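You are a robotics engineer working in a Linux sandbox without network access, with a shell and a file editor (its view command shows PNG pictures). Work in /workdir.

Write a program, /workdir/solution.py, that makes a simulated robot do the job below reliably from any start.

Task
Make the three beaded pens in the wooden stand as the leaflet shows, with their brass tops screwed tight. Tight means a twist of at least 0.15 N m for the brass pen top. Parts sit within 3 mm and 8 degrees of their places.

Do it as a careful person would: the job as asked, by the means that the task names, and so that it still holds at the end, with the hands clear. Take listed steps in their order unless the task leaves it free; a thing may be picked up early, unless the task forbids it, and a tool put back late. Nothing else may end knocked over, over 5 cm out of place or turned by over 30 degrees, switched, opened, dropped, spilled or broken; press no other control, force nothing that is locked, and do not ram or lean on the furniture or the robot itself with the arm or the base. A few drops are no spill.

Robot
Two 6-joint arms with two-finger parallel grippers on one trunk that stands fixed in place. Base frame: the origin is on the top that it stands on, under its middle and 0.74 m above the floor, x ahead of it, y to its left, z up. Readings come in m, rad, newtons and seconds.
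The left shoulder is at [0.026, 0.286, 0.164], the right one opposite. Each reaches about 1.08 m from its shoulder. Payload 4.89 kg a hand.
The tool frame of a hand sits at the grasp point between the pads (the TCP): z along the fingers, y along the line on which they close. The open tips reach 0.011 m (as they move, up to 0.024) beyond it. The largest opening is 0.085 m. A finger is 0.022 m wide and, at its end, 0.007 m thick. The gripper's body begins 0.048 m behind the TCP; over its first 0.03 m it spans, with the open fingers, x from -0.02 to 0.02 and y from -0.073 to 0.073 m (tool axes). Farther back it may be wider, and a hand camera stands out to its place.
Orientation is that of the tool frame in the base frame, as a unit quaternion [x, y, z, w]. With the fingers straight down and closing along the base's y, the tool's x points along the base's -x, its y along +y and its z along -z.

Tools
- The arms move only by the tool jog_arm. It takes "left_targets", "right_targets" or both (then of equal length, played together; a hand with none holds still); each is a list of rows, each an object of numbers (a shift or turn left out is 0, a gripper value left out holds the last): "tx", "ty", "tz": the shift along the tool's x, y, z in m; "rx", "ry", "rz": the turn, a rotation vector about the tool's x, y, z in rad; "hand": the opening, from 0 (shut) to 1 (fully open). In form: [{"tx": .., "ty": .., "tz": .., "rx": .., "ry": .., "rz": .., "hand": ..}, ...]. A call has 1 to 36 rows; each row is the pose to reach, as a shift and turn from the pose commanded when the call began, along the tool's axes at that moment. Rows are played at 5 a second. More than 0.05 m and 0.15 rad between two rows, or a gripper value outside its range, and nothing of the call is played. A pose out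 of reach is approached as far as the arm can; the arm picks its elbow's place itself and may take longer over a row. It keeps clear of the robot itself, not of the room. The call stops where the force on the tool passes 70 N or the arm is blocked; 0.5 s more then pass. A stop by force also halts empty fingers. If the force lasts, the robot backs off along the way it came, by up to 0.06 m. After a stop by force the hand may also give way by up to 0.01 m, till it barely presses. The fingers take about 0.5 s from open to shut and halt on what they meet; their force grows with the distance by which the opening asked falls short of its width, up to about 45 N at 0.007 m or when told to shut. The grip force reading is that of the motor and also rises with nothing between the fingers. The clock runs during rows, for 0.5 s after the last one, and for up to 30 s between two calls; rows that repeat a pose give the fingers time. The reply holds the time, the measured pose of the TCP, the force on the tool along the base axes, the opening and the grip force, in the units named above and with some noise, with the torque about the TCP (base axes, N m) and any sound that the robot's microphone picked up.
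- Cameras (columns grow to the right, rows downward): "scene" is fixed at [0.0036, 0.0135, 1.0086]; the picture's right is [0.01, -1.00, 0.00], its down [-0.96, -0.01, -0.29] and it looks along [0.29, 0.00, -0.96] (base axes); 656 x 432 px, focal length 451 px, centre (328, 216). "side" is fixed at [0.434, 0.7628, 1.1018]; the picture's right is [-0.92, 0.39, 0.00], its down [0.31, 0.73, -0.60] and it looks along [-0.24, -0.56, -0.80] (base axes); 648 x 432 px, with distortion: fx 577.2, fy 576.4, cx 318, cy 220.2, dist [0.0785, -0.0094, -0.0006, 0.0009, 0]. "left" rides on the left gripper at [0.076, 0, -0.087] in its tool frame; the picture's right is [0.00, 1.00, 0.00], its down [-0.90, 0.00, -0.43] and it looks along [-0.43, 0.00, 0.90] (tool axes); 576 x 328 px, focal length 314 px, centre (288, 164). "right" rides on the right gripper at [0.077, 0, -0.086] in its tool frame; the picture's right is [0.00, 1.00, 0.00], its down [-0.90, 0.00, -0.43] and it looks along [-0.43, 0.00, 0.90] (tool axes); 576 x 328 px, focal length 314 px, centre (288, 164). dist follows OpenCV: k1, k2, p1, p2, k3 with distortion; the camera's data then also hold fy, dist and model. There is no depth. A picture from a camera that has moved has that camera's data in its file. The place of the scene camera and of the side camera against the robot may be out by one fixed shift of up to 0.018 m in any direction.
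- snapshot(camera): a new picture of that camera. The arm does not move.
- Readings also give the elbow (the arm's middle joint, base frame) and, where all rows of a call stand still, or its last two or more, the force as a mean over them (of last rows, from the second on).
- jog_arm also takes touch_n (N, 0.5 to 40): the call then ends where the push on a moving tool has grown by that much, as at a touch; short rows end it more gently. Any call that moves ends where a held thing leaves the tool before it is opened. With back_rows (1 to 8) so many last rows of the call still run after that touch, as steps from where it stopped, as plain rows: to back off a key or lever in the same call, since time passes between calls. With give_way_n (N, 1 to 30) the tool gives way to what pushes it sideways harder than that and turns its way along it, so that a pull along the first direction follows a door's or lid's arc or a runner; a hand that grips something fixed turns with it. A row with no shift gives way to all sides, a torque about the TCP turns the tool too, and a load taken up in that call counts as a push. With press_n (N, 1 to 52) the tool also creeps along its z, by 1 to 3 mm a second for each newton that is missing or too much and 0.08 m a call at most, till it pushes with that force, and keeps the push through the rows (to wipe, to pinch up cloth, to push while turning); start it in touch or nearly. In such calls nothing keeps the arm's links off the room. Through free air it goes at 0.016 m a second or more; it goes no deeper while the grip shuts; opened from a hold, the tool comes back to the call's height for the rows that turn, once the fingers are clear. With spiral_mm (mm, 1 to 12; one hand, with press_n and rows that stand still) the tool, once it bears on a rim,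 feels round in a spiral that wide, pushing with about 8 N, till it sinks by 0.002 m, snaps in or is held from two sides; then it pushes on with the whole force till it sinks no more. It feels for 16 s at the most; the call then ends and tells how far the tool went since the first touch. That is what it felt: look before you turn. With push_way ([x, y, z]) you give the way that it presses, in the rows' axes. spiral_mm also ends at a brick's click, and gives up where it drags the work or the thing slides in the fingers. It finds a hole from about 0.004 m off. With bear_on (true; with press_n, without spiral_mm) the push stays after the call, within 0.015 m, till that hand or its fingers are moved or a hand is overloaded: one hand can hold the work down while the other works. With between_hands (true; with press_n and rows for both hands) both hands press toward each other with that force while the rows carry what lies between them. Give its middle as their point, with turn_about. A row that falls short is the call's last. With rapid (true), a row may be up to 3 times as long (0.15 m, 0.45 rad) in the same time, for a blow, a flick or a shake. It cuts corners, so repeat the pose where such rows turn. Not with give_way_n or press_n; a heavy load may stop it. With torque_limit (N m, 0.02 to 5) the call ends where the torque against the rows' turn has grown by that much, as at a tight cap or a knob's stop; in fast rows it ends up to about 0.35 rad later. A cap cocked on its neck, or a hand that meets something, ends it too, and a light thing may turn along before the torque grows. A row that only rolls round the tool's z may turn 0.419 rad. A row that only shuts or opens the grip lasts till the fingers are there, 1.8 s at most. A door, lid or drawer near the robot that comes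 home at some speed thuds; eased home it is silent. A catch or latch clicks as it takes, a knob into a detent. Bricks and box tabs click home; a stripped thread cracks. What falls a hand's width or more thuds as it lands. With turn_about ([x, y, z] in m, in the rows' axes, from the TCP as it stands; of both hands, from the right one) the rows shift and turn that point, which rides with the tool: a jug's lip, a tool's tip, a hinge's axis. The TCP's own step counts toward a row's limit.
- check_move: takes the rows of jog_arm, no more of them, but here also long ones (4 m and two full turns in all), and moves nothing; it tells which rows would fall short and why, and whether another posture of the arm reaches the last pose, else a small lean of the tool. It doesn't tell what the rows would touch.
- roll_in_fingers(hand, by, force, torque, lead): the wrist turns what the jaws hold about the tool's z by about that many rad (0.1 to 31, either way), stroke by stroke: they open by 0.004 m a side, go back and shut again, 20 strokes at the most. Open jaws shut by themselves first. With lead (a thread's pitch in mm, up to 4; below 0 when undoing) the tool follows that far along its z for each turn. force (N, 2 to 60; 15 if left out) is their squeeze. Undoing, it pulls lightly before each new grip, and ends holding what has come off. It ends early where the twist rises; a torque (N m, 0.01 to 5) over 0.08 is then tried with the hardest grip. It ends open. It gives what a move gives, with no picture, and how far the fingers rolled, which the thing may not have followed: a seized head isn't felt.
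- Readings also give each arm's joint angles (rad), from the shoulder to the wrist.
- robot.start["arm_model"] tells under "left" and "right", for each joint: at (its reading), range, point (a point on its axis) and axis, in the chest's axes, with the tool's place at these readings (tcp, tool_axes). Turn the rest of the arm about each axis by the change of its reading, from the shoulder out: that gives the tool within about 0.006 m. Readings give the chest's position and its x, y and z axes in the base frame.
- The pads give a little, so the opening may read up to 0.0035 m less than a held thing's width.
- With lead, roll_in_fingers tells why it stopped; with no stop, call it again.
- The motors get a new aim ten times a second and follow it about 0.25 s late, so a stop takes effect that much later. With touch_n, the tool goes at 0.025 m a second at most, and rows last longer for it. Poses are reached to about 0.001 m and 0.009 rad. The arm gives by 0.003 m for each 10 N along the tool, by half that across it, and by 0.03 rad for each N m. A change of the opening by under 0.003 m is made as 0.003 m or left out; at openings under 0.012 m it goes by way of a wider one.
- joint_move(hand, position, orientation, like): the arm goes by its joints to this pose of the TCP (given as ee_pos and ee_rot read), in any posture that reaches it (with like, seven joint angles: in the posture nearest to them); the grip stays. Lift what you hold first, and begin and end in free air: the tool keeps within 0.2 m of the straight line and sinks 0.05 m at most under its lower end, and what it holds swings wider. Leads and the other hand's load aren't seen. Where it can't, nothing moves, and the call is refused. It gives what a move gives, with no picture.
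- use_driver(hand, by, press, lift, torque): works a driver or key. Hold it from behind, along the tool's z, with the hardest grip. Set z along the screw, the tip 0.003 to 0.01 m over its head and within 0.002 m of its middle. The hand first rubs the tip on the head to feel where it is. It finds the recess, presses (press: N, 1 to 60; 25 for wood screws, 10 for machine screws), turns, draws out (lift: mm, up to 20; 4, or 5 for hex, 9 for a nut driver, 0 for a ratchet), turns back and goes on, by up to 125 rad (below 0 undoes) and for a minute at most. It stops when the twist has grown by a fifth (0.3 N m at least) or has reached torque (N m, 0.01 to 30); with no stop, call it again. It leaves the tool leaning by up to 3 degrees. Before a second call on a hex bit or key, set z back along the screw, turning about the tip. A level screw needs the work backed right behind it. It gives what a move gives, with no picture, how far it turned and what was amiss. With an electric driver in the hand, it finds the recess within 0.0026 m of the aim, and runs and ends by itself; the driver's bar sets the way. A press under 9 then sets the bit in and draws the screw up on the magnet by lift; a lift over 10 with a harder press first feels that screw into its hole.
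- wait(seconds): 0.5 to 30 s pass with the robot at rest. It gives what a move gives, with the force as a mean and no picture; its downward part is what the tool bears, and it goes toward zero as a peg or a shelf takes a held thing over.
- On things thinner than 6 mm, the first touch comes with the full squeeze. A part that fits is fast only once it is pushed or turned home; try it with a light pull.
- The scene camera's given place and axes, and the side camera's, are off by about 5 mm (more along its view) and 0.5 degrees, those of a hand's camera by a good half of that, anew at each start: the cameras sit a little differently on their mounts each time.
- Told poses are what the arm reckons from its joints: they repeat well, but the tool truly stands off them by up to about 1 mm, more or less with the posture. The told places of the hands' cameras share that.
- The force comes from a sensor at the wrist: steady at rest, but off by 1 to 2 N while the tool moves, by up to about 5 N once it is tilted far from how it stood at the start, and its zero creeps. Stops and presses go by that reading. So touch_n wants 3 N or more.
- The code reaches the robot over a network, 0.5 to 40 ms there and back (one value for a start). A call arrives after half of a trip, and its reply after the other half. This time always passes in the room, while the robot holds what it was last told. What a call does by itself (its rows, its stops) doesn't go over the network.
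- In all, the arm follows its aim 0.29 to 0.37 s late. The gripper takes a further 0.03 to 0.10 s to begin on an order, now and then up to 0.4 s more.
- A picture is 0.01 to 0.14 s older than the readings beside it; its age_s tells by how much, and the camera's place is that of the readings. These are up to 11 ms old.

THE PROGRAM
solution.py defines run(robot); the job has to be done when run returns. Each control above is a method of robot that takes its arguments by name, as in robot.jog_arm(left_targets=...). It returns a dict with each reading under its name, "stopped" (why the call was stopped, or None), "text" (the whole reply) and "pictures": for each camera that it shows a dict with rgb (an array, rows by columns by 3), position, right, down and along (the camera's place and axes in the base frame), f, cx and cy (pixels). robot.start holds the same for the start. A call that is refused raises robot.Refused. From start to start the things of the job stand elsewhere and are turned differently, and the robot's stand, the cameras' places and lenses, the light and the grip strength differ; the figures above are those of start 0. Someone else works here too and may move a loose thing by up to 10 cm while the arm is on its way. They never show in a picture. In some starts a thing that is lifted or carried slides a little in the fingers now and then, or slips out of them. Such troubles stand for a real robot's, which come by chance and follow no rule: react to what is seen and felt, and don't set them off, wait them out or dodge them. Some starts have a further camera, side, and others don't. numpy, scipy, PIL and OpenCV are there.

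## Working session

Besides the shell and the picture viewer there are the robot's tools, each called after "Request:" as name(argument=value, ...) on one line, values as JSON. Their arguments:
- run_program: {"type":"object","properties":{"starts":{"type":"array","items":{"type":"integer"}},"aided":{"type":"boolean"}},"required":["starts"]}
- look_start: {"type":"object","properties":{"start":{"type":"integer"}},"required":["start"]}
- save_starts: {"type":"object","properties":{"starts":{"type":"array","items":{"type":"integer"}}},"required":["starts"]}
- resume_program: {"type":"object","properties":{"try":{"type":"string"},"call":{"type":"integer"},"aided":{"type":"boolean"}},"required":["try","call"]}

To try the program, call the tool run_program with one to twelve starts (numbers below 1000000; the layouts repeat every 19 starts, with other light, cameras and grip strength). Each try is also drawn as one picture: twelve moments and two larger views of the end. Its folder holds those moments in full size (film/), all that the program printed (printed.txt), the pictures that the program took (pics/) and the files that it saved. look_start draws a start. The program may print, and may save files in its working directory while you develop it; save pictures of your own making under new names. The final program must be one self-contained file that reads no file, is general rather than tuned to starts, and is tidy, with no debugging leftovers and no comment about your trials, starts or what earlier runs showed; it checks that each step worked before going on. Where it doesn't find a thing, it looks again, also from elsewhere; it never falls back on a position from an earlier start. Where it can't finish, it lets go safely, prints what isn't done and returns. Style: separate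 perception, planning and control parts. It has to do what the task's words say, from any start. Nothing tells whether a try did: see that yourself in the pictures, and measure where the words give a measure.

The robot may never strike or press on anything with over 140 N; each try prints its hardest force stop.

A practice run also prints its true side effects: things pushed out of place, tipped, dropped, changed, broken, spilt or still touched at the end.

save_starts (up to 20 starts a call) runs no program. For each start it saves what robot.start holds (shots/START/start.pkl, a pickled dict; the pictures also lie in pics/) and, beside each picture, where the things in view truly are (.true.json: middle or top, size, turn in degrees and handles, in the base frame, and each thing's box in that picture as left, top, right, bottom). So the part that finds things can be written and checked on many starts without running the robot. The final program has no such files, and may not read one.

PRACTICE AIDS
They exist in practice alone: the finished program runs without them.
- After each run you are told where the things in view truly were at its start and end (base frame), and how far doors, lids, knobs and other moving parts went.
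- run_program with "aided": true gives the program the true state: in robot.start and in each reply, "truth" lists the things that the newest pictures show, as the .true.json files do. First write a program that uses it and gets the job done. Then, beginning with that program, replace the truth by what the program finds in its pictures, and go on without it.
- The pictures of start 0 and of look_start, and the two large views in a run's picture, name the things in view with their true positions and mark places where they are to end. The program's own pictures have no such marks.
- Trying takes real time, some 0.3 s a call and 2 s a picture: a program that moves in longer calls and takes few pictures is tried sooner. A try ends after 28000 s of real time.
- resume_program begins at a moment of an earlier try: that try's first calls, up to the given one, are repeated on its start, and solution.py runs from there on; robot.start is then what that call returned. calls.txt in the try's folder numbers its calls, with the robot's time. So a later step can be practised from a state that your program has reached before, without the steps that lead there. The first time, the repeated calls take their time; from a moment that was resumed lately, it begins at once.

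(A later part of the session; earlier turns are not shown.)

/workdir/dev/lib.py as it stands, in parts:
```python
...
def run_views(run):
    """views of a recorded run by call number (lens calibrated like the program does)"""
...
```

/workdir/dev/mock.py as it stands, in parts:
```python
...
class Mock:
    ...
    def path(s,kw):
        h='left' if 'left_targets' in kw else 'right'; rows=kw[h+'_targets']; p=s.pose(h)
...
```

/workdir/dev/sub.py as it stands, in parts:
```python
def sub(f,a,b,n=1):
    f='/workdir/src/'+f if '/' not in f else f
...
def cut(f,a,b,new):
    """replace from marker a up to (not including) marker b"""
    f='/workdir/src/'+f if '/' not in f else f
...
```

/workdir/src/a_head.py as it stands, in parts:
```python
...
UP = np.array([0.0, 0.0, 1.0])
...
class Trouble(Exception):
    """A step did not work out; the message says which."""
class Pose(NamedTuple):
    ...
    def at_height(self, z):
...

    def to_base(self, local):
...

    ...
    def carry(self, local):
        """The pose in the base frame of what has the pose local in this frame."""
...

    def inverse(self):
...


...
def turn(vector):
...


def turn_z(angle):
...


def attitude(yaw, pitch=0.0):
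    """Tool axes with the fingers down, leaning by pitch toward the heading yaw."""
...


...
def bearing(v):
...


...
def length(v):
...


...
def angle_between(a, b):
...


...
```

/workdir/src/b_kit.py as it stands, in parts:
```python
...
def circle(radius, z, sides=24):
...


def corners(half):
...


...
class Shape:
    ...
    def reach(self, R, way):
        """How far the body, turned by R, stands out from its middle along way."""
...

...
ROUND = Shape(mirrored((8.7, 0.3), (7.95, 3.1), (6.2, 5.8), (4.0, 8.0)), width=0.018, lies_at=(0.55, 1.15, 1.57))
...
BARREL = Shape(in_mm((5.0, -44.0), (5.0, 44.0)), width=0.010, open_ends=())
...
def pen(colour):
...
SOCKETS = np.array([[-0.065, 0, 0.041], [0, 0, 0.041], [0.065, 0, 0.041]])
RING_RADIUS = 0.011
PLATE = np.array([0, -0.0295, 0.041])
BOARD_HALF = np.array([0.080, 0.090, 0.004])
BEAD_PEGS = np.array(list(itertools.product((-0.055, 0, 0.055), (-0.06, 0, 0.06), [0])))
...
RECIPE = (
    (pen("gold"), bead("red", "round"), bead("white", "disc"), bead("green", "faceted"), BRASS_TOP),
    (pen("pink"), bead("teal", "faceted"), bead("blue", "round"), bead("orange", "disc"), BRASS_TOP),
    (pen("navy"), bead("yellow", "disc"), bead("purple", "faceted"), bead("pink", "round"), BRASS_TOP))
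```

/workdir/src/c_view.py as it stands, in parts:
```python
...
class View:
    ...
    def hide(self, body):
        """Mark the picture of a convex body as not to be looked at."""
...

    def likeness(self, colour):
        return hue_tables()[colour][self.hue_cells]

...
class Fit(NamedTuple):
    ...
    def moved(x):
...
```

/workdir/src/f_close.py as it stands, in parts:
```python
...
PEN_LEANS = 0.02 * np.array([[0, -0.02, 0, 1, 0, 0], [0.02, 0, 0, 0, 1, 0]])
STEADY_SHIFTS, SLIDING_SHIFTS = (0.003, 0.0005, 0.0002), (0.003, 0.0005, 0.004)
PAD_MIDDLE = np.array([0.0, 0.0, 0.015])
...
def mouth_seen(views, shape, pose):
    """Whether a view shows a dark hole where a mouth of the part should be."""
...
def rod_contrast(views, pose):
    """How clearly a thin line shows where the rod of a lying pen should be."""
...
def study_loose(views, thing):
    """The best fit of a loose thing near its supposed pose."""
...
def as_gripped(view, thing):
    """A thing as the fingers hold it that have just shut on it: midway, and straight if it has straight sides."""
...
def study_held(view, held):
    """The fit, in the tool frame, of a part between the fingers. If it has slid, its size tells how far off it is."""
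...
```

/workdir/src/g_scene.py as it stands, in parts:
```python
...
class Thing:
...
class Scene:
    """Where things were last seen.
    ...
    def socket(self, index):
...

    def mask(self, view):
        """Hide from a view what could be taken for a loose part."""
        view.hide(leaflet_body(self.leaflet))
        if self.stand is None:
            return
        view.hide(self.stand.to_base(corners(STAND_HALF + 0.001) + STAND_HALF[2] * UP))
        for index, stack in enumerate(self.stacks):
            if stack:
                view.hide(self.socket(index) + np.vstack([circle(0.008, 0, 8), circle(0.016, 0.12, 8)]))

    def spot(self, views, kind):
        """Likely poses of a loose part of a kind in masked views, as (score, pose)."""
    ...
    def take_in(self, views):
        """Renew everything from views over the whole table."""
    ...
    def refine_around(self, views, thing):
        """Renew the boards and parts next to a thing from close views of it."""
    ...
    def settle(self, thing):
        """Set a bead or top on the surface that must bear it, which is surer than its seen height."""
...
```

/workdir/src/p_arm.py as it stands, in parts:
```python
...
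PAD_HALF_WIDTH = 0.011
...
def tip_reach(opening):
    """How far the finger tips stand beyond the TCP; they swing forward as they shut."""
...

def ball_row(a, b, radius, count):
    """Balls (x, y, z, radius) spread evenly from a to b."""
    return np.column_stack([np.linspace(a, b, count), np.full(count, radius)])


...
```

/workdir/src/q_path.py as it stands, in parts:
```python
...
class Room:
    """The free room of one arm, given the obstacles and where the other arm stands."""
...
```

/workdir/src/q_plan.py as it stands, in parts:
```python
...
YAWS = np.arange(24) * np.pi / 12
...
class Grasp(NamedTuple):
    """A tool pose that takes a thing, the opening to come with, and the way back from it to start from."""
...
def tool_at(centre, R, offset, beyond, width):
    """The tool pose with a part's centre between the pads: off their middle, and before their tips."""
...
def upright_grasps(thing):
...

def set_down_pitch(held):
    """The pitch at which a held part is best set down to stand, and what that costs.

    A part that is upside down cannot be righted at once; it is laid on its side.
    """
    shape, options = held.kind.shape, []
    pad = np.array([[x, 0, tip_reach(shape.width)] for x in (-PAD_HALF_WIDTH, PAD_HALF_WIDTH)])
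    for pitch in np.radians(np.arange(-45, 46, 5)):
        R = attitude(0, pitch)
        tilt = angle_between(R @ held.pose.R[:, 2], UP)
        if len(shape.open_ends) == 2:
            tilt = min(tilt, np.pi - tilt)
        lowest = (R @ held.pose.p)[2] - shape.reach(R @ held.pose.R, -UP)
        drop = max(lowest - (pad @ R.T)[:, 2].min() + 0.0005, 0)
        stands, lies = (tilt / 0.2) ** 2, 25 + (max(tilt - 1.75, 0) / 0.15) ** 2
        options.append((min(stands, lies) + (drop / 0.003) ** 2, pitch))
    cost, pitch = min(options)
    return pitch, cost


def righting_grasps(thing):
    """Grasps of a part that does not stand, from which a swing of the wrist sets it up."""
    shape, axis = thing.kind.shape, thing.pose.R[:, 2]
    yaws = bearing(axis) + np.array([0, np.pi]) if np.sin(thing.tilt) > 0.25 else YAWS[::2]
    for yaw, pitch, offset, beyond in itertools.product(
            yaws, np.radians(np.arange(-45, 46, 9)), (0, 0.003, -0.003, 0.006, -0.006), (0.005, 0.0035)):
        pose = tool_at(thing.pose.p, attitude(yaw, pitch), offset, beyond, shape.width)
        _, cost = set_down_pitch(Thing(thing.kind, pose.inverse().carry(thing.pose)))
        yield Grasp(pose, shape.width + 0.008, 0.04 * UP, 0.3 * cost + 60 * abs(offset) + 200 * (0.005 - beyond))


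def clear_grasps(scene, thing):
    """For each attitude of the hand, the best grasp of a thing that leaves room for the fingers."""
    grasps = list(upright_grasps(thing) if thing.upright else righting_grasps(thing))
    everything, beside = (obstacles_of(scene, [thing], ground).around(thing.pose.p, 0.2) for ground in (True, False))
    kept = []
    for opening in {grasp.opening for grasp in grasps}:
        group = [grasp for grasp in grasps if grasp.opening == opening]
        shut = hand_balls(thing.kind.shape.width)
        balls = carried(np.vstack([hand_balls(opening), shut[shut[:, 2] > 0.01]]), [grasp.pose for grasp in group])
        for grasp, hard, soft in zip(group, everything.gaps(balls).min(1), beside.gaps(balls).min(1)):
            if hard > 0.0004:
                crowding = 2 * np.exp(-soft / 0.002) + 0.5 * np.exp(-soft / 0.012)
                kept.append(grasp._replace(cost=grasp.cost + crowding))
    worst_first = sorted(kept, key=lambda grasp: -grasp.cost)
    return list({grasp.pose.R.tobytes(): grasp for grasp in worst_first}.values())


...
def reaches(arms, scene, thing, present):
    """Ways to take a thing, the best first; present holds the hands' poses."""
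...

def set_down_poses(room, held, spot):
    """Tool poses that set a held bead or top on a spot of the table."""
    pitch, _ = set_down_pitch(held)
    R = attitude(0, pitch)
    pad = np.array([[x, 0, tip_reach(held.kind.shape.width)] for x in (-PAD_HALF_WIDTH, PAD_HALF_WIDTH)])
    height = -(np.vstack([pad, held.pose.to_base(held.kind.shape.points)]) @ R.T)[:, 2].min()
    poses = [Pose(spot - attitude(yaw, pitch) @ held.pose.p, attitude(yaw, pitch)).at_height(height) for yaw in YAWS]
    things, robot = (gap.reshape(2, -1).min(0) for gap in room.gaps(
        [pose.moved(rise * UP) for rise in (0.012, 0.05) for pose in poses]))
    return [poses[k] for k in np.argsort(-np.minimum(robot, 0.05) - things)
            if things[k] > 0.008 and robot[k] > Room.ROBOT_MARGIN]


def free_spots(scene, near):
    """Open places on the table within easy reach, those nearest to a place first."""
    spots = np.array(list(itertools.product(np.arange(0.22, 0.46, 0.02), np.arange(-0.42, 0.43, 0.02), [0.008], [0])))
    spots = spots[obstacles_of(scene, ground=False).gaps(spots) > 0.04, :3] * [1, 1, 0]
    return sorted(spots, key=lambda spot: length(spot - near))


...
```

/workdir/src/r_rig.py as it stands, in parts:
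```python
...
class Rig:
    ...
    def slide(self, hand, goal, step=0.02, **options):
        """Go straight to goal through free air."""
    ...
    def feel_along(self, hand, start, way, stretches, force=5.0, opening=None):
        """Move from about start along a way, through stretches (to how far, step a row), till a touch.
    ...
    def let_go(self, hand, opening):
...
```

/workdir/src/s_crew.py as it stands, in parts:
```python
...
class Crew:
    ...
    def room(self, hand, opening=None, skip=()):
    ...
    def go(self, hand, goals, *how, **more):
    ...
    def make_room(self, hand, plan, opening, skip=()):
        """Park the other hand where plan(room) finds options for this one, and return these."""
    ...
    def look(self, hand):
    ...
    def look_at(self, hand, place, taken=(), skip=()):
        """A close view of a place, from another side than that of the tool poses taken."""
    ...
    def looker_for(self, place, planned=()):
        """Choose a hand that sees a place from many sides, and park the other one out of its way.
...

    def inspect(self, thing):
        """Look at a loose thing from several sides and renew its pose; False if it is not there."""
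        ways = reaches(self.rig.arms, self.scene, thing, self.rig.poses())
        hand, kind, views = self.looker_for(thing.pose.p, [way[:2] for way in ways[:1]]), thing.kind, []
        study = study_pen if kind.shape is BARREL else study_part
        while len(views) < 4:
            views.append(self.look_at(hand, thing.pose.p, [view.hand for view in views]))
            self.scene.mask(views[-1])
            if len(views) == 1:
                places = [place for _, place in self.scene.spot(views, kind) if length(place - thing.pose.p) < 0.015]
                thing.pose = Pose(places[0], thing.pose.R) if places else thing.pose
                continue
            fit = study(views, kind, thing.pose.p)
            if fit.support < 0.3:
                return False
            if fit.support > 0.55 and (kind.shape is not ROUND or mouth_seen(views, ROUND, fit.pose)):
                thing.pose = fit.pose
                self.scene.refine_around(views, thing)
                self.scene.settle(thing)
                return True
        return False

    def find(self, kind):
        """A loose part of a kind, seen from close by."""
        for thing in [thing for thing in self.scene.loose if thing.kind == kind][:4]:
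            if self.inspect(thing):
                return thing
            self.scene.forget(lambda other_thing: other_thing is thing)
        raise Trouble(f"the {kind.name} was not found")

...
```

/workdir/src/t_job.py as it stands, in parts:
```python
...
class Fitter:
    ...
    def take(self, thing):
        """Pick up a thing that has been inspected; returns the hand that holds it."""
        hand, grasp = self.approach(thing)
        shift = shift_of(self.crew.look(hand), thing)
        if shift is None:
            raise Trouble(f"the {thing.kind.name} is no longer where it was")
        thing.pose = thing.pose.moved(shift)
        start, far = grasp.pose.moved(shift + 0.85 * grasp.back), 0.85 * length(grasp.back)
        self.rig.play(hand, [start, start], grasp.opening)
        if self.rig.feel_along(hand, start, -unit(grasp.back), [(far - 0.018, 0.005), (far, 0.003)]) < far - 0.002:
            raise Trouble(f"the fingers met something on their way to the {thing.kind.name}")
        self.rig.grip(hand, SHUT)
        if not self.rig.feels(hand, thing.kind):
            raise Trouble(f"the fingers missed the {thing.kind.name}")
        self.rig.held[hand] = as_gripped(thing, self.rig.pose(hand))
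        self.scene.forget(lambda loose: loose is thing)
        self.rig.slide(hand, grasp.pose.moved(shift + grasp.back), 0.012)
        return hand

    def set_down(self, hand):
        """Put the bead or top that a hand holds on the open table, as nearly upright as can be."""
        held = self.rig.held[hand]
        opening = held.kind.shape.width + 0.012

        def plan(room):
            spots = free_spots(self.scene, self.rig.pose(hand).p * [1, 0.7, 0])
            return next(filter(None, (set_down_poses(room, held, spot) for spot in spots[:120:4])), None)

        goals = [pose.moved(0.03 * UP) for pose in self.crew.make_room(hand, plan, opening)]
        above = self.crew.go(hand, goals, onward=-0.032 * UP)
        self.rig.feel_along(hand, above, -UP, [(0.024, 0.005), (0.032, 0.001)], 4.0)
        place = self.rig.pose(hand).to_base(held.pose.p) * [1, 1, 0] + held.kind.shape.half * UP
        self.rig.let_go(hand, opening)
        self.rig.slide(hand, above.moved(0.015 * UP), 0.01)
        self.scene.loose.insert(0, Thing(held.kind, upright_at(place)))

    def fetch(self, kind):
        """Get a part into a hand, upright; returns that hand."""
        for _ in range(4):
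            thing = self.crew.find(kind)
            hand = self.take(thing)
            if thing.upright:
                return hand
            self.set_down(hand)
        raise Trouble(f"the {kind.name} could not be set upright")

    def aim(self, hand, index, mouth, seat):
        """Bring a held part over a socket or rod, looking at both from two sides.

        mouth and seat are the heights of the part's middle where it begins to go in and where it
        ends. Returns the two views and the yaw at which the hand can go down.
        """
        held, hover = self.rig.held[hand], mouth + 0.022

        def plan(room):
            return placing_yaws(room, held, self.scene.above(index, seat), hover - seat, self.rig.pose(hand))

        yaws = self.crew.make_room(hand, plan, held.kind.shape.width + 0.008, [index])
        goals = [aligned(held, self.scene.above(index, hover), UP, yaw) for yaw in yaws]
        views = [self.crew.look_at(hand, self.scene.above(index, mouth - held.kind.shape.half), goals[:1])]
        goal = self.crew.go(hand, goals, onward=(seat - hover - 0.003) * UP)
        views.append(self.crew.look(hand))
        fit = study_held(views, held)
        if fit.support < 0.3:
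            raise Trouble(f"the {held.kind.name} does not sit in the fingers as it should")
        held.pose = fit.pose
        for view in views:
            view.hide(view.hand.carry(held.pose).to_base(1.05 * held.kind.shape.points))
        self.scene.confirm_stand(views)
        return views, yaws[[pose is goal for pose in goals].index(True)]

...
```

```bash
cd /workdir; python3 - <<'E'
import sys,re; sys.path.insert(0,'dev')
from sub import sub,cut
sub('src/f_close.py','(0.003, 0.0005, 0.004)','(0.002, 0.0005, 0.004)')
sub('src/c_view.py','''    def likeness(self, colour):''','''    def without(self, bodies):
        """The same view with some bodies hidden."""
        twin = copy.copy(self)
        twin.free = self.free.copy()
        for body in bodies:
            twin.hide(body)
        return twin

    def likeness(self, colour):''')
sub('src/b_kit.py','''PLATE = np.array([0, -0.0295, 0.041])
''','''PLATE, PLATE_HALF = np.array([0, -0.0295, 0.041]), np.array([0.030, 0.0035, 0.0005])
''')
sub('src/g_scene.py','''    def mask(self, view):''','''    def brasswork(self):
        """The stand's rings and plate, each with a margin."""
        rings = [socket + circle(RING_RADIUS + 0.002, 0, 12) for socket in SOCKETS]
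        return [self.stand.to_base(body) for body in (*rings, PLATE + corners(PLATE_HALF + 0.002))]

    def mask(self, view):''')

# ---- planning ----
cut('src/q_plan.py','def set_down_pitch(','def clear_grasps(','''def set_down_pitch(held):
    """The pitch at which a held part is best set down, and what that costs.

    A bead or top is stood up if the wrist can swing it far enough. Otherwise it is laid on its side, as a pen is.
    """
    shape, options = held.kind.shape, []
    for pitch in np.radians(np.arange(-45, 46, 5)):
        R = attitude(0, pitch)
        tilt = angle_between(R @ held.pose.R[:, 2], UP)
        if len(shape.open_ends) == 2:
            tilt = min(tilt, np.pi - tilt)
        lowest = (R @ held.pose.p)[2] - shape.reach(R @ held.pose.R, -UP)
        drop = max(lowest - (tip_corners(shape.width) @ R.T)[:, 2].min() + 0.0005, 0)
        stands = tilt < 0.45 and shape is not BARREL
        miss = (tilt / 0.2) ** 2 if stands else 25 + ((tilt - 1.55) / 0.25) ** 2
        options.append((miss + (drop / 0.003) ** 2, pitch))
    cost, pitch = min(options)
    return pitch, cost


def righting_grasps(thing):
    """Grasps of a bead or top that does not stand, from which a swing of the wrist sets it up."""
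    shape, axis = thing.kind.shape, thing.pose.R[:, 2]
    yaws = bearing(axis) + np.array([0, np.pi]) if np.sin(thing.tilt) > 0.25 else YAWS[::2]
    for yaw, pitch, offset, beyond in itertools.product(
            yaws, np.radians(np.arange(-45, 46, 9)), (0, 0.003, -0.003, 0.006, -0.006), (0.005, 0.0035)):
        pose = tool_at(thing.pose.p, attitude(yaw, pitch), offset, beyond, shape.width)
        _, cost = set_down_pitch(Thing(thing.kind, pose.inverse().carry(thing.pose)))
        yield Grasp(pose, shape.width + 0.008, 0.04 * UP, 0.3 * cost + 60 * abs(offset) + 200 * (0.005 - beyond))


def points_away(pen_axis, hand_axis):
    """Whether a pen points far enough along the fingers to be stood in a socket."""
    return angle_between(-pen_axis, hand_axis) < 1.0


def lying_pen_grasps(thing):
    """Grasps of a pen that lies: best slanting toward its point, or else such as serve to move it."""
    axis = thing.pose.R[:, 2]
    for height, flip, pitch, bite in itertools.product(
            (0.028, 0.02, 0.01, 0, -0.012), (0, np.pi), np.radians([-45, -36, -18, 0]), (0.0032, 0.006)):
        R = attitude(bearing(axis) + flip, pitch)
        offset = (PAD_HALF_WIDTH + bite * np.sin(pitch)) * np.sign(pitch)
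        pose = tool_at(thing.pose.to_base(height * UP), R, offset, bite * np.cos(pitch), BARREL.width)
        placeable = points_away(axis, R[:, 2]) and not flip
        if height >= 0.02 or not placeable:
            cost = 50 * abs(height - 0.028) - pitch / 2 if placeable else 8 + 50 * abs(height) - pitch
            yield Grasp(pose, 0.018, 0.04 * UP, cost + 300 * (0.006 - bite))


''')
sub('src/q_plan.py','''    grasps = list(upright_grasps(thing) if thing.upright else righting_grasps(thing))
''','''    fallen_grasps = lying_pen_grasps if thing.kind.shape is BARREL else righting_grasps
    grasps = list(upright_grasps(thing) if thing.upright else fallen_grasps(thing))
''')
cut('src/q_plan.py','def set_down_poses(','def free_spots(','''def set_down_poses(room, held, spot, swings):
    """Tool poses that set a held part on a spot of the table, where the hand has room to swing to other pitches."""
    pitch, _ = set_down_pitch(held)
    lowest = np.vstack([tip_corners(held.kind.shape.width), held.pose.to_base(held.kind.shape.points)])

    def poses_at(pitch):
        height = -(lowest @ attitude(0, pitch).T)[:, 2].min()
        return [Pose(spot - R @ held.pose.p, R).at_height(height) for R in (attitude(yaw, pitch) for yaw in YAWS)]

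    poses = poses_at(pitch)
    passed = [pose.moved(0.012 * UP) for each in (pitch, *swings) for pose in poses_at(each)]
    gaps = room.gaps(passed + [pose.moved(0.05 * UP) for pose in poses])
    things, robot = (gap.reshape(-1, len(YAWS)).min(0) for gap in gaps)
    return [poses[k] for k in np.argsort(-np.minimum(robot, 0.05) - things)
            if things[k] > 0.008 and robot[k] > Room.ROBOT_MARGIN]


''')
sub('src/p_arm.py','''def ball_row(''','''def tip_corners(opening):
    """The two corners of the finger tips, as seen along the line on which they close."""
    return np.array([[x, 0, tip_reach(opening)] for x in (-PAD_HALF_WIDTH, PAD_HALF_WIDTH)])


def ball_row(''')

# ---- crew ----
cut('src/s_crew.py','    def inspect(self','    def find(self','''    def inspect(self, thing):
        """Look at a loose thing from several sides and renew its pose; False if it is not there."""
        ways = reaches(self.rig.arms, self.scene, thing, self.rig.poses())
        hand, views = self.looker_for(thing.pose.p, [way[:2] for way in ways[:1]]), []
        while len(views) < 4:
            views.append(self.look_at(hand, thing.pose.p, [view.hand for view in views]))
            self.scene.mask(views[-1])
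            if len(views) == 1:
                leads = (pose for _, pose in self.scene.spot(views, thing.kind) if length(pose.p - thing.pose.p) < 0.015)
                thing.pose = next(leads, thing.pose)
                continue
            fit = study_loose(views, thing)
            if fit.support < 0.3:
                return False
            if fit.support > 0.55 and (thing.kind.shape is not ROUND or mouth_seen(views, ROUND, fit.pose)):
                thing.pose = fit.pose
                self.scene.refine_around(views, thing)
                self.scene.settle(thing)
                return True
        return False

''')

# ---- job ----
sub('src/t_job.py','''        self.rig.held[hand] = as_gripped(thing, self.rig.pose(hand))
''','''        self.rig.held[hand] = as_gripped(self.crew.look(hand), thing)
''')
cut('src/t_job.py','    def set_down(self','    def aim(self','''    def set_down(self, hand):
        """Put what a hand holds on the open table, so that it is easy to take again."""
        held = self.rig.held[hand]
        opening = held.kind.shape.width + 0.012

        def plan(room):
            spots = free_spots(self.scene, self.rig.pose(hand).p * [1, 0.7, 0])[:120:4]
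            choices = (set_down_poses(room, held, spot, swings) for swings in ((-0.7, 0.7), ()) for spot in spots)
            return next(filter(None, choices), None)

        goals = [pose.moved(0.03 * UP) for pose in self.crew.make_room(hand, plan, opening)]
        above = self.crew.go(hand, goals, onward=-0.032 * UP)
        self.rig.feel_along(hand, above, -UP, [(0.024, 0.005), (0.032, 0.001)], 4.0)
        pose = self.rig.pose(hand).carry(held.pose)
        self.rig.let_go(hand, opening)
        self.rig.slide(hand, above.moved(0.015 * UP), 0.01)
        self.scene.loose.insert(0, Thing(held.kind, pose))

    def fetch(self, kind):
        """Get a part into a hand, fit to be placed; returns that hand."""
        for _ in range(6):
            thing = self.crew.find(kind)
            hand = self.take(thing)
            if thing.upright or kind.shape is BARREL and points_away(thing.pose.R[:, 2], self.rig.pose(hand).R[:, 2]):
                return hand
            self.set_down(hand)
        raise Trouble(f"the {kind.name} could not be set upright")

''')
sub('src/t_job.py','''        held, hover = self.rig.held[hand], mouth + 0.022
''','''        held = self.rig.held[hand]
        hover = mouth + (0.045 if held.kind.shape is BARREL else 0.022)
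''')
sub('src/t_job.py','''        fit = study_held(views, held)
''','''        fit = study_held(views[-1].without(self.scene.brasswork()), held)
''')
E
grep -n "masked" src/*.py | head; cat src/q_path.py
```

```text
src/c_view.py:65:    """A shot, with the means to relate it to the base frame. The fingers are masked, and the arms up to a depth."""
src/c_view.py:148:    masked: bool = True
src/c_view.py:175:    free = sample(trace.view.free if trace.masked else np.ones_like(trace.view.free), rays)
src/d_lens.py:28:    return Trace(view, np.vstack(points), np.array(normals), shade, masked=False)
src/g_scene.py:79:        """Likely poses of a loose part of a kind in masked views, as (score, pose)."""
# =============================================================================
# Planning: clear paths
# =============================================================================

@dataclass
class Obstacles:
    """Boxes (pose, half sizes) and rods (end, end, radius) on the table top."""
    boxes: list = field(default_factory=list)
    rods: list = field(default_factory=list)
    FAR = 0.06

    def gaps(self, balls):
        """For each ball, its distance to the nearest obstacle, or FAR if that is less."""
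        *centres, radii = balls.reshape(-1, 4).T
        centres, gap = np.array(centres), np.full(len(radii), self.FAR)
        for pose, half in self.boxes:
            beyond = np.abs(pose.R.T @ (centres - pose.p[:, None])) - half[:, None]
            outside = np.linalg.norm(np.maximum(beyond, 0), axis=0)
            gap = np.minimum(gap, outside + np.minimum(beyond.max(0), 0) - radii)
        low = np.flatnonzero(centres[2] - radii < self.FAR + max((max(a[2], b[2]) + r for a, b, r in self.rods), default=0))
        centres, radii = centres[:, low], radii[low]
        for a, b, radius in self.rods:
            rel, span = centres - np.reshape(a, (3, 1)), np.subtract(b, a)
            rel -= np.outer(span, np.clip(span @ rel / max(span @ span, 1e-12), 0, 1))
            gap[low] = np.minimum(gap[low], np.sqrt(np.einsum("ij,ij->j", rel, rel)) - radius - radii)
        return gap.reshape(balls.shape[:-1])

    def around(self, place, reach):
        """Without the rods that stand farther than reach from a place."""
        return Obstacles(self.boxes, [(a, b, r) for a, b, r in self.rods
                                      if length((a + b)[:2] / 2 - place[:2]) - length((a - b)[:2]) / 2 < reach])


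TRUNK = Obstacles(
    boxes=[(upright_at([-0.02, 0.0, 0.095]), np.array([0.10, 0.028, 0.02]))],
    rods=[((0.0, 0.0, 0.0), (0.0, 0.0, 0.04), 0.052), ((0.0, 0.0, 0.1), (-0.22, 0.0, 1.0), 0.026)])


def ball_gaps(a, b):
    """Per posture, the least gap between two sets of balls."""
    a, b = a.astype(np.float32), b.astype(np.float32)
    gaps = -2 * a[..., :3] @ b[..., :3].transpose(0, 2, 1)
    gaps += (a[..., :3] ** 2).sum(-1)[:, :, None] + (b[..., :3] ** 2).sum(-1)[:, None, :] + 1e-6
    return ((np.sqrt(gaps) - b[:, None, :, 3]).min(2) - a[..., 3]).min(1)


def line(a, b, step=0.015, twist=0.1):
    """Poses on the straight way from a to b, both included."""
    vector = turn_between(a.R, b.R)
    count = int(max(length(b.p - a.p) / step, length(vector) / twist)) + 2
    return [Pose(a.p + s * (b.p - a.p), a.R @ turn(s * vector)) for s in np.linspace(0, 1, count)]


class Room:
    """The free room of one arm, given the obstacles and where the other arm stands."""
    TRAVEL_HEIGHTS = (0.0, 0.09, 0.15, 0.21, 0.27, 0.33, 0.40, 0.48)
    TRAVEL_MARGIN = 0.014
    ROBOT_MARGIN = 0.008
    STOPS = np.array(list(itertools.product((0.22, 0.30, 0.38, 0.46), np.linspace(-0.4, 0.4, 9), (0.12, 0.20, 0.30))))

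    def __init__(self, arms, hand, state, partner, obstacles):
        self.arm, self.obstacles = arms[hand], obstacles
        self.hand = np.vstack([hand_balls(state.opening), state.load])
        self.mate = arms[other(hand)].balls(partner)

    def gaps(self, poses):
        """Per pose: the gap to the things on the table, and the gap within the robot.

        The second is also small near the ends of the joints, and negative beyond them.
        """
        q = self.arm.joints(poses)
        inner, outer = self.arm.link_balls(np.nan_to_num(q))
        hand = carried(self.hand, poses)
        whole = np.concatenate([hand, outer, inner[:, Arm.FOOT_BALLS:]], 1)
        things = np.minimum(self.obstacles.gaps(whole).min(1), (outer[..., 2] - outer[..., 3]).min(1))
        return things, np.min([
            ball_gaps(np.concatenate([hand, outer[:, -6:]], 1), inner),
            ball_gaps(hand[:, self.hand[:, 2] > -0.2], outer[:, 3:13]),
            ball_gaps(whole, self.mate), TRUNK.gaps(whole).min(1), 0.4 * (self.arm.slack(q) - 0.02)], axis=0)

    def sights(self, poses, place):
        """Per pose, by how much the camera's line of sight to a place clears the robot and other things."""
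        cameras = carried(np.array([[*CAMERA_PLACE, 0.0]]), poses)
        rays = cameras + np.linspace(0.1, 0.9, 17)[:, None] * ([*place, 0.0] - cameras)
        inner, _ = self.arm.link_balls(self.arm.joints(poses))
        fingers = carried(self.hand[self.hand[:, 2] > -0.06], poses)
        beside = np.linalg.norm(rays[..., :2] - place[:2], axis=-1) > 0.025
        return np.min([ball_gaps(rays, inner), ball_gaps(rays, self.mate), 2 * ball_gaps(rays, fingers),
                       np.where(beside, self.obstacles.gaps(rays), np.inf).min(1)], axis=0)

    def clearance(self, poses):
        """The least gap to the things along a path; -1 where the arm cannot follow it."""
        things, robot = self.gaps(poses)
        jump = np.abs(np.diff(self.arm.joints(poses), axis=0)).max(initial=0)
        return float(things.min()) if robot.min() > self.ROBOT_MARGIN and jump < 1 else -1.0

    def _swing(self, a, b):
        """The way from a to b with every joint turning evenly."""
        qa, qb = self.arm.joints([a, b])
        if self.arm.slack(np.array([qa, qb])).min() < 0:
            return None
        count = int(np.abs((qb - qa) * [3, 3, 3, 1, 1, 1]).max() / 0.1) + 2
        return self.arm.poses(np.linspace(qa, qb, count))

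    def routes(self, start, goal):
        """Ways from start to goal as lists of legs (up, across, down), the lowest first.

        Going up and down, the arm need only keep the room that it has at the start and the goal.
        """
        things, robot = self.gaps([start, goal])
        if things[1] < 0 or robot[1] < self.ROBOT_MARGIN:
            return
        rising, sinking = np.minimum(things - 0.001, self.TRAVEL_MARGIN)
        own = np.clip(robot.min() - 0.004, -0.02, 2 * self.ROBOT_MARGIN)

        def keeps(leg, margin):
            return leg is not None and (np.min(self.gaps(leg), axis=1) >= [margin, own]).all()

        for za, zb in dict.fromkeys((max(start.p[2], z), max(goal.p[2], z)) for z in self.TRAVEL_HEIGHTS):
            a, b = start.at_height(za), goal.at_height(zb)
            rise = [line(start, a)] if za > start.p[2] else []
            sink = [line(b, goal)] if zb > goal.p[2] else []
            if not (all(keeps(leg, rising) for leg in rise) and all(keeps(leg, sinking) for leg in sink)):
                return
            if keeps(across := self._swing(a, b), self.TRAVEL_MARGIN):
                yield rise + [across] + sink

    def detours(self, start, goal):
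        """Ways from start to goal by one stop in the open, the shortest first."""
        stops = [Pose(p, R) for p in self.STOPS for R in (start.R, goal.R)]
        roomy = np.min(self.gaps(stops), axis=0) > 0.025
        stops = sorted(itertools.compress(stops, roomy),
                       key=lambda stop: length(stop.p - start.p) ** 2 + length(stop.p - goal.p) ** 2)
        for stop in stops[:80] if self.clearance([goal]) > 0 else ():
            out = next(self.routes(start, stop), None)
            if out and (on := next(self.routes(stop, goal), None)):
                yield out + on


def timed(leg, step, twist):
    """The poses of a leg at the rows' beat: at most step and twist a row, eased at both ends."""
    cost = np.cumsum([0] + [max(length(b.p - a.p) / step, length(turn_between(a.R, b.R)) / twist, 1e-6)
                            for a, b in zip(leg, leg[1:])])
    rows = np.arange(int(cost[-1]) + 3)
    speed = np.minimum(1, np.minimum(rows + 1, rows[::-1] + 0.4) / 2.2)
    marks = np.cumsum(speed) / speed.sum() * cost[-1]
    poses = []
    for at in np.interp(marks, cost, np.arange(len(leg))):
        k = min(int(at), len(leg) - 2)
        a, b, s = leg[k], leg[k + 1], at - k
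        poses.append(Pose(a.p + s * (b.p - a.p), a.R @ turn(s * turn_between(a.R, b.R))))
    return poses
```

```bash
cd /workdir; cat dev/mock.py; cat dev/e12.py
```

```text
"""kinematic mock: runs the whole job on a true scene without physics or pictures. usage: mock.py [-j jitter] [-v] layouts..."""
import sys,time,traceback; sys.path.insert(0,'/workdir/tmp'); sys.path.insert(0,'/workdir/dev')
import lib, pl
from lib import *
G=vars(lib)
VERB='-v' in sys.argv
class FV:
    def __init__(s,shot,lens): s.hand=shot.hand; s.shot=shot; s.camera=shot.hand.carry(Pose(CAMERA_PLACE,np.eye(3)))
    def hide(s,b): pass
class Mock:
    class Refused(Exception): pass
    def __init__(s,d,world):
        s.w=world; s.start=d['start']; s.arms={h:Arm(h,s.start) for h in HANDS}; s.r=dict(s.start); s.calls=s.rows=s.no=s.pics=0; s.notes=[]; s.inhand={h:None for h in HANDS}
    def pose(s,h): return Pose(np.array(s.r[h+'_ee_pos'],float),Rotation.from_quat(s.r[h+'_ee_rot']).as_matrix())
    def path(s,kw):
        h='left' if 'left_targets' in kw else 'right'; rows=kw[h+'_targets']; p=s.pose(h)
        return h,rows,[p.carry(Pose(np.array([r.get(k,0.) for k in('tx','ty','tz')]),turn([r.get(k,0.) for k in('rx','ry','rz')]))) for r in rows]
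    def room(s,h,ob=Obstacles()): return Room(s.arms,h,HandState(ORIGIN,s.r[h+'_opening']),HandState(s.pose(other(h)),s.r[other(h)+'_opening']),ob)
    def check_move(s,**kw):
        h,rows,P=s.path(kw); s.calls+=1; g=s.room(h).gaps(P)[1]; bad=(g<min(0.013,g[0]-.001)).any(); s.no+=bad
        return {'text':'fall short' if bad else 'ok'}
    def snapshot(s,camera): s.calls+=1; s.pics+=1; return {'pictures':{camera:None}}
    def jog_arm(s,**kw):
        h,rows,P=s.path(kw); s.calls+=1; s.rows+=len(rows)+2.5
        assert len(rows)<=36
        for a,b in zip([s.pose(h)]+P,P):
            t=turn_between(a.R,b.R); roll=length(t[:2])<1e-3 and length(a.p-b.p)<.002
            if length(a.p-b.p)>.05 or length(t)>(.419 if roll else .15): s.notes.append('STEP')
        g=s.room(h).gaps(P)[1].min()
        if g<.008: s.notes.append('robot%.0f@%d'%(g*1000,s.calls))
        s.r=dict(s.r); s.r[h+'_ee_pos']=P[-1].p; s.r[h+'_ee_rot']=Rotation.from_matrix(P[-1].R).as_quat()
        q=s.arms[h].joints(P[-1:])[0]; s.r[h+'_joint angles']=list(q)
        for r in rows:
            if 'hand' in r:
                o=r['hand']*MAX_OPENING
                if o==0:
                    c=P[-1].to_base([0,0,.018]); near=[t for t in s.w.loose if length((t.pose.to_base(UP*.03*(t.kind.shape is BARREL))-c))<.03]
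                    if near:
                        t=min(near,key=lambda t:length(t.pose.p-c)); s.w.loose.remove(t); o=t.kind.shape.width; s.inhand[h]=Thing(t.kind,P[-1].inverse().carry(t.pose))
                    else: o=.016 if c[2]>.12 else .01
                elif s.inhand[h]:
                    t=s.inhand[h]; s.inhand[h]=None; T=Thing(t.kind,P[-1].carry(t.pose))
                    if T.pose.p[2]<.035:
                        if T.tilt<.6 or (T.tilt>2.6 and T.kind is not BRASS_TOP): T.pose=Pose(T.pose.p,np.eye(3))
                        s.w.loose.append(T)
                s.r[h+'_opening']=o
        s.r['stopped']=None
        if VERB: print('  ',s.calls,h,len(rows),(P[-1].p*1000).round(),'yaw %.0f'%np.degrees(bearing(-P[-1].R[:,0])),'%.0f'%(1000*s.r[h+'_opening']))
        return s.r
M=[None]
def take_in(sc,views):
    w=M[0].w; sc.leaflet,sc.stand,sc.boards=w.leaflet,w.stand,w.boards
    sc.loose=[Thing(t.kind,Pose(t.pose.p,np.eye(3))) for t in w.loose if t.kind in sc.wanted()]
def study(views,kind,place):
    t=min((t for t in M[0].w.loose if t.kind==kind),key=lambda t:length(t.pose.p-place)); return Fit(t.pose,50,50)
G.update(View=FV,calibrate=lambda s:None,study_part=study,study_pen=study,mouth_seen=lambda *a:True,shift_of=lambda *a:np.zeros(3),
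  study_held=lambda v,h:Fit(h.pose,50,50),study_rod=lambda v,so,st:Pose(np.array([*so[:2],SEATED_PEN_HEIGHT]),np.eye(3)),last_in_place=lambda *a:True,
  study_top=lambda v,so,st:Pose(np.array([*so[:2],.149]),np.eye(3)),barrel_aside=lambda *a:np.zeros(3))
Scene.take_in=take_in; Scene.mask=Scene.confirm_stand=Scene.refine_around=lambda *a:None; Scene.spot=lambda *a:[]
def screw(s,hand,start,span):
    s.rig.jog(hand,[{"rz":float(m)} for m in np.linspace(0,span,int(span/.36)+2)]); M[0].notes.append('s%.1f'%span); return .2
Tightener.screw=screw
_T=Trouble.__init__
def tinit(s,m): _T(s,m); M[0].notes.append('['+m+'@%d]'%M[0].calls)
Trouble.__init__=tinit
_det=Room.detours
def det(s,a,b):
    M[0].notes.append('D')
    for x in _det(s,a,b): M[0].notes[-1]+='+'; yield x
Room.detours=det
def jitter(w,rng,arms):
    """move some loose beads/tops (and the stand) by up to 10 cm"""
    def far(): 
        a=rng.uniform(0,7); return heading(a)*rng.uniform(.04,.1)
    def ok(p,r,skip):
        ob=obstacles_of(w,skip,False); ob.rods+=TRUNK.rods+[(a.base*[1,1,0],a.base,.09) for a in arms.values()]
        ob.boxes+=[(b.pose,BOARD_HALF) for b in w.boards]+[(w.leaflet.moved([.1,0,0]),np.array([.1,.22,.1]))]
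        return ob.gaps(np.array([[*p,r]]))[0]>.008 and p[0]>.1
    for t in list(w.loose):
        if t.kind.shape is BARREL or rng.random()>.5: continue
        for _ in range(20):
            p=(t.pose.p+far())*[1,1,0]+UP*t.kind.shape.half
            if ok(p,.012,[t]): t.pose=Pose(p,turn_z(rng.uniform(0,7))); break
if __name__=='__main__':
    args=[a for a in sys.argv[1:] if a!='-v']
    for a in args:
        k,_,seed=a.partition(':'); k=int(k); d=pl.D[k]; d['k']=k; w=pl.true_scene(d)
        M[0]=m=Mock(d,w); t0=time.time()
        if seed: jitter(w,np.random.default_rng(int(seed)*100+k),m.arms)
        try: run(m)
        except Exception: traceback.print_exc()
        print(a,'calls',m.calls,'pics',m.pics,'t %.0f'%(m.rows/5),'no',m.no,'cpu %.0f'%(time.time()-t0),' '.join(m.notes)[:700],flush=True)

_full=run
def _drops(robot):
    job=Job(robot); crew,rig,sc=job.crew,job.crew.rig,job.crew.scene
    crew.rise(); crew.survey()
    for n,kind in enumerate([pen('gold'),pen('pink'),pen('navy'),bead('red','round'),bead('white','disc'),BRASS_TOP,bead('green','faceted')]):
        try:
            hand=job.fitter.fetch(kind)
            crew.park(other(hand))
            spot=free_spots(sc,np.array([.36,(.0,-.12,.12)[n%3],0]))[0]
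            crew.go(hand,[Pose(spot+UP*(.2,.24,.16)[n%3],attitude(y)) for y in (0,1,-1,2)])
            crew.look(hand); rig.let_go(hand,.04); log('DROP',kind.name,_mm(spot),rig.reading['text'][-200:].split('\n')[-1])
            r=robot.wait(seconds=3); log(r['text'].split('\n')[-1])
            crew.look(hand); crew.survey()
            t=_truth(kind,spot); log('LIES',t)
            if t and kind.shape is BARREL:
                c=np.array(t['centre']); hand=crew.looker_for(c); vs=[]
                for _ in range(3): vs.append(crew.look_at(hand,c+UP*.02,[v.hand for v in vs])); log('CLOSE',robot.n,kind.name)
        except Trouble as e: log('T',e)
def run(robot):
    if abs(robot.start['left_ee_pos'][0]-.537)+abs(robot.start['left_ee_pos'][1]-.162)>.001: return _full(robot)
    _R[0]=_Rec(robot)
    try: _drops(_R[0])
    except Exception: log(_tb.format_exc())
```

```bash
cd /workdir; cat > tmp/lying.py <<'E'
import sys,time; sys.path.insert(0,'dev')
from lib import *
V=run_views('024_start0'); N=V.numbers
def truth(v,kind):
    nm=('blue' if kind.colour=='navy' else kind.colour)+' beadable'
    c=[t for t in v.truth if nm in t['name']]; return c[0] if c else None
sc=Scene()
for nums in ([7,10,13,19,22,25],[52,55,58,61,64,70,73,76,79,82],[120,123,126,129,132,138,141,144,147,150],[185,188,191,197,200,203],[245,248,251,254,257,263,266,269,272,275]):
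    vs=[V[n] for n in nums]; t0=time.time(); sc.take_in(vs)
    print(nums[0],'%.1fs'%(time.time()-t0))
    for kind,*_ in RECIPE:
        t=next(filter(None,(truth(v,kind) for v in vs)))
        print('  ',kind.name,t['centre'],t['tilt'],[('%.2f'%s,np.round(p.p*1000).tolist(),'up' if p.R[2,2]>.5 else '%.0f'%np.degrees(bearing(p.R[:,2]))) for s,p in sc.spot(vs,kind)][:3])
for kind,nums in ((pen('gold'),(87,90,93)),(pen('pink'),(154,157,160)),(pen('navy'),(206,209,212))):
    th=[t for t in sc.loose if t.kind==kind][0]; t=truth(V[nums[0]],kind)
    for v in nums: sc.mask(V[v]); print('   respot',[('%.2f'%s,np.round(p.p*1000).tolist(),'%.0f'%np.degrees(bearing(p.R[:,2])),p.R[2,2]>.5) for s,p in sc.spot([V[v]],kind)][:2])
    for pair in itertools.combinations(nums,2):
      for g in (th.pose,Pose(th.pose.p+[.004,.005,.004],turn_z(np.pi+.08)@th.pose.R)):
        f=study_loose([V[n] for n in pair],Thing(kind,g))
        print(kind.name,pair,'sup %.2f hits %.0f'%(f.support,f.hits),'err',np.round(1000*(f.pose.to_base(.0235*UP)-t['centre']),1),'yaw %.1f/%s tilt %.1f'%(np.degrees(bearing(f.pose.R[:,2])),t['yaw'],np.degrees(Thing(kind,f.pose).tilt)),
          'rod %.0f/%.0f'%(rod_contrast([V[n] for n in pair],f.pose),rod_contrast([V[n] for n in pair],f.pose.carry(Pose(.008*UP,turn([np.pi,0,0]))))))
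E
python3 tmp/lying.py
```

```text
7 18.8s
   gold pen [0.29, -0.35, 0.075] 0 [('0.52', [290.0, -348.0, 52.0], 'up'), ('0.37', [192.0, 236.0, 16.0], '96'), ('0.33', [250.0, -332.0, 52.0], 'up')]
   pink pen [0.29, -0.23, 0.075] 0 [('0.65', [290.0, -228.0, 52.0], 'up'), ('0.44', [288.0, -268.0, 16.0], '84'), ('0.39', [254.0, 184.0, 52.0], 'up')]
   navy pen [0.29, -0.29, 0.075] 0 [('0.58', [292.0, -286.0, 52.0], 'up'), ('0.54', [-36.0, -40.0, 28.0], '24'), ('0.30', [22.0, -28.0, 52.0], 'up')]
52 20.9s
   gold pen [0.361, 0.053, 0.005] 90 [('0.54', [356.0, 36.0, 6.0], '72'), ('0.30', [214.0, 222.0, 52.0], 'up'), ('0.28', [252.0, -230.0, 52.0], 'up')]
   pink pen [0.29, -0.23, 0.075] 0 [('0.49', [290.0, -228.0, 52.0], 'up'), ('0.30', [248.0, 192.0, 16.0], '84'), ('0.21', [254.0, 182.0, 52.0], 'up')]
   navy pen [0.29, -0.29, 0.075] 0 [('0.55', [-36.0, 16.0, 16.0], '0'), ('0.39', [290.0, -292.0, 52.0], 'up'), ('0.21', [22.0, 0.0, 52.0], 'up')]
120 20.5s
   gold pen [0.361, 0.053, 0.005] 90 [('0.56', [356.0, 36.0, 6.0], '72'), ('0.33', [192.0, 210.0, 52.0], 'up'), ('0.29', [370.0, 90.0, 52.0], 'up')]
   pink pen [0.363, -0.057, 0.005] 90 [('0.93', [360.0, -76.0, 6.0], '78'), ('0.40', [256.0, 196.0, 52.0], 'up'), ('0.36', [350.0, -116.0, 52.0], 'up')]
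   navy pen [0.29, -0.29, 0.075] 0 [('0.52', [288.0, -288.0, 52.0], 'up'), ('0.27', [292.0, -296.0, 28.0], '126')]
185 15.9s
   gold pen [0.361, 0.053, 0.005] 90 [('0.55', [356.0, 36.0, 6.0], '72'), ('0.35', [248.0, -332.0, 52.0], 'up'), ('0.35', [354.0, 42.0, 52.0], 'up')]
   pink pen [0.363, -0.057, 0.005] 90 [('0.95', [360.0, -76.0, 6.0], '78'), ('0.54', [352.0, -66.0, 52.0], 'up'), ('0.53', [356.0, -46.0, 52.0], 'up')]
   navy pen [0.319, 0.005, 0.005] 90 [('0.70', [312.0, 24.0, 6.0], '108'), ('0.32', [18.0, -28.0, 52.0], 'up'), ('0.30', [320.0, -12.0, 52.0], 'up')]
245 19.7s
   gold pen [0.361, 0.053, 0.005] 90 [('0.54', [356.0, 36.0, 6.0], '72'), ('0.29', [212.0, 222.0, 52.0], 'up'), ('0.28', [252.0, -232.0, 52.0], 'up')]
   pink pen [0.363, -0.057, 0.005] 90 [('0.94', [360.0, -76.0, 6.0], '78'), ('0.25', [348.0, -106.0, 52.0], 'up'), ('0.22', [254.0, 182.0, 52.0], 'up')]
   navy pen [0.319, 0.005, 0.005] 90 [('0.63', [312.0, 24.0, 6.0], '108'), ('0.23', [308.0, 54.0, 52.0], 'up'), ('0.20', [302.0, 24.0, 52.0], 'up')]
   respot [('0.94', [352.0, 24.0, 6.0], '72', np.False_)]
   respot [('0.81', [356.0, 36.0, 6.0], '72', np.False_)]
   respot [('0.85', [356.0, 36.0, 6.0], '72', np.False_)]
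gold pen (87, 90) sup 0.84 hits 93 err [ 0.4  0.5 -1. ] yaw 76.1/165.0 tilt 85.2 rod 165/6
gold pen (87, 90) sup 0.84 hits 93 err [ 0.4  0.5 -1. ] yaw 76.2/165.0 tilt 85.1 rod 164/6
gold pen (87, 93) sup 0.74 hits 80 err [-0.2  0.3  0.2] yaw 74.5/165.0 tilt 89.6 rod 126/6
gold pen (87, 93) sup 0.74 hits 80 err [-0.2  0.3  0.3] yaw 74.6/165.0 tilt 89.6 rod 126/6
gold pen (90, 93) sup 0.75 hits 96 err [ 0.   0.5 -0.3] yaw 74.4/165.0 tilt 90.4 rod 45/6
gold pen (90, 93) sup 0.75 hits 96 err [-0.   0.5 -0.3] yaw 74.4/165.0 tilt 90.4 rod 45/6
   respot [('0.96', [360.0, -76.0, 6.0], '78', np.False_), ('0.39', [366.0, -92.0, 52.0], '0', np.True_)]
   respot [('0.95', [360.0, -76.0, 6.0], '78', np.False_), ('0.47', [354.0, -56.0, 52.0], '0', np.True_)]
   respot [('0.97', [360.0, -76.0, 6.0], '78', np.False_)]
pink pen (154, 157) sup 0.85 hits 109 err [0.5 0.3 0.1] yaw 79.0/169.0 tilt 90.2 rod 87/8
pink pen (154, 157) sup 0.85 hits 108 err [0.5 0.3 0.2] yaw 79.0/169.0 tilt 90.4 rod 88/8
pink pen (154, 160) sup 0.86 hits 94 err [0.6 0.3 0.6] yaw 79.0/169.0 tilt 90.1 rod 104/15
pink pen (154, 160) sup 0.85 hits 93 err [0.6 0.3 0.6] yaw 79.0/169.0 tilt 90.2 rod 102/15
pink pen (157, 160) sup 0.76 hits 84 err [0.5 0.5 0.8] yaw 79.1/169.0 tilt 89.5 rod 113/9
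pink pen (157, 160) sup 0.76 hits 84 err [0.5 0.5 0.9] yaw 79.1/169.0 tilt 89.6 rod 114/9
   respot [('0.70', [308.0, 20.0, 16.0], '108', np.False_), ('0.19', [282.0, 6.0, 52.0], '0', np.True_)]
   respot [('0.68', [312.0, 24.0, 6.0], '108', np.False_), ('0.43', [330.0, 0.0, 52.0], '0', np.True_)]
   respot [('0.68', [312.0, 24.0, 16.0], '108', np.False_), ('0.54', [326.0, -6.0, 52.0], '0', np.True_)]
navy pen (206, 209) sup 0.82 hits 105 err [-0.5  0.1  1.1] yaw -69.2/-159.0 tilt 89.8 rod 67/4
navy pen (206, 209) sup 0.82 hits 105 err [-0.4  0.1  1.2] yaw -69.2/-159.0 tilt 89.8 rod 70/4
navy pen (206, 212) sup 0.84 hits 107 err [-0.3  0.2  0.9] yaw -69.4/-159.0 tilt 89.1 rod 76/5
navy pen (206, 212) sup 0.84 hits 107 err [-0.3  0.2  1. ] yaw -69.4/-159.0 tilt 89.1 rod 77/4
navy pen (209, 212) sup 0.84 hits 107 err [-0.3  0.2  2. ] yaw -69.0/-159.0 tilt 87.3 rod 74/5
navy pen (209, 212) sup 0.84 hits 107 err [-0.1  0.1  3.9] yaw -68.9/-159.0 tilt 86.1 rod 75/6
```

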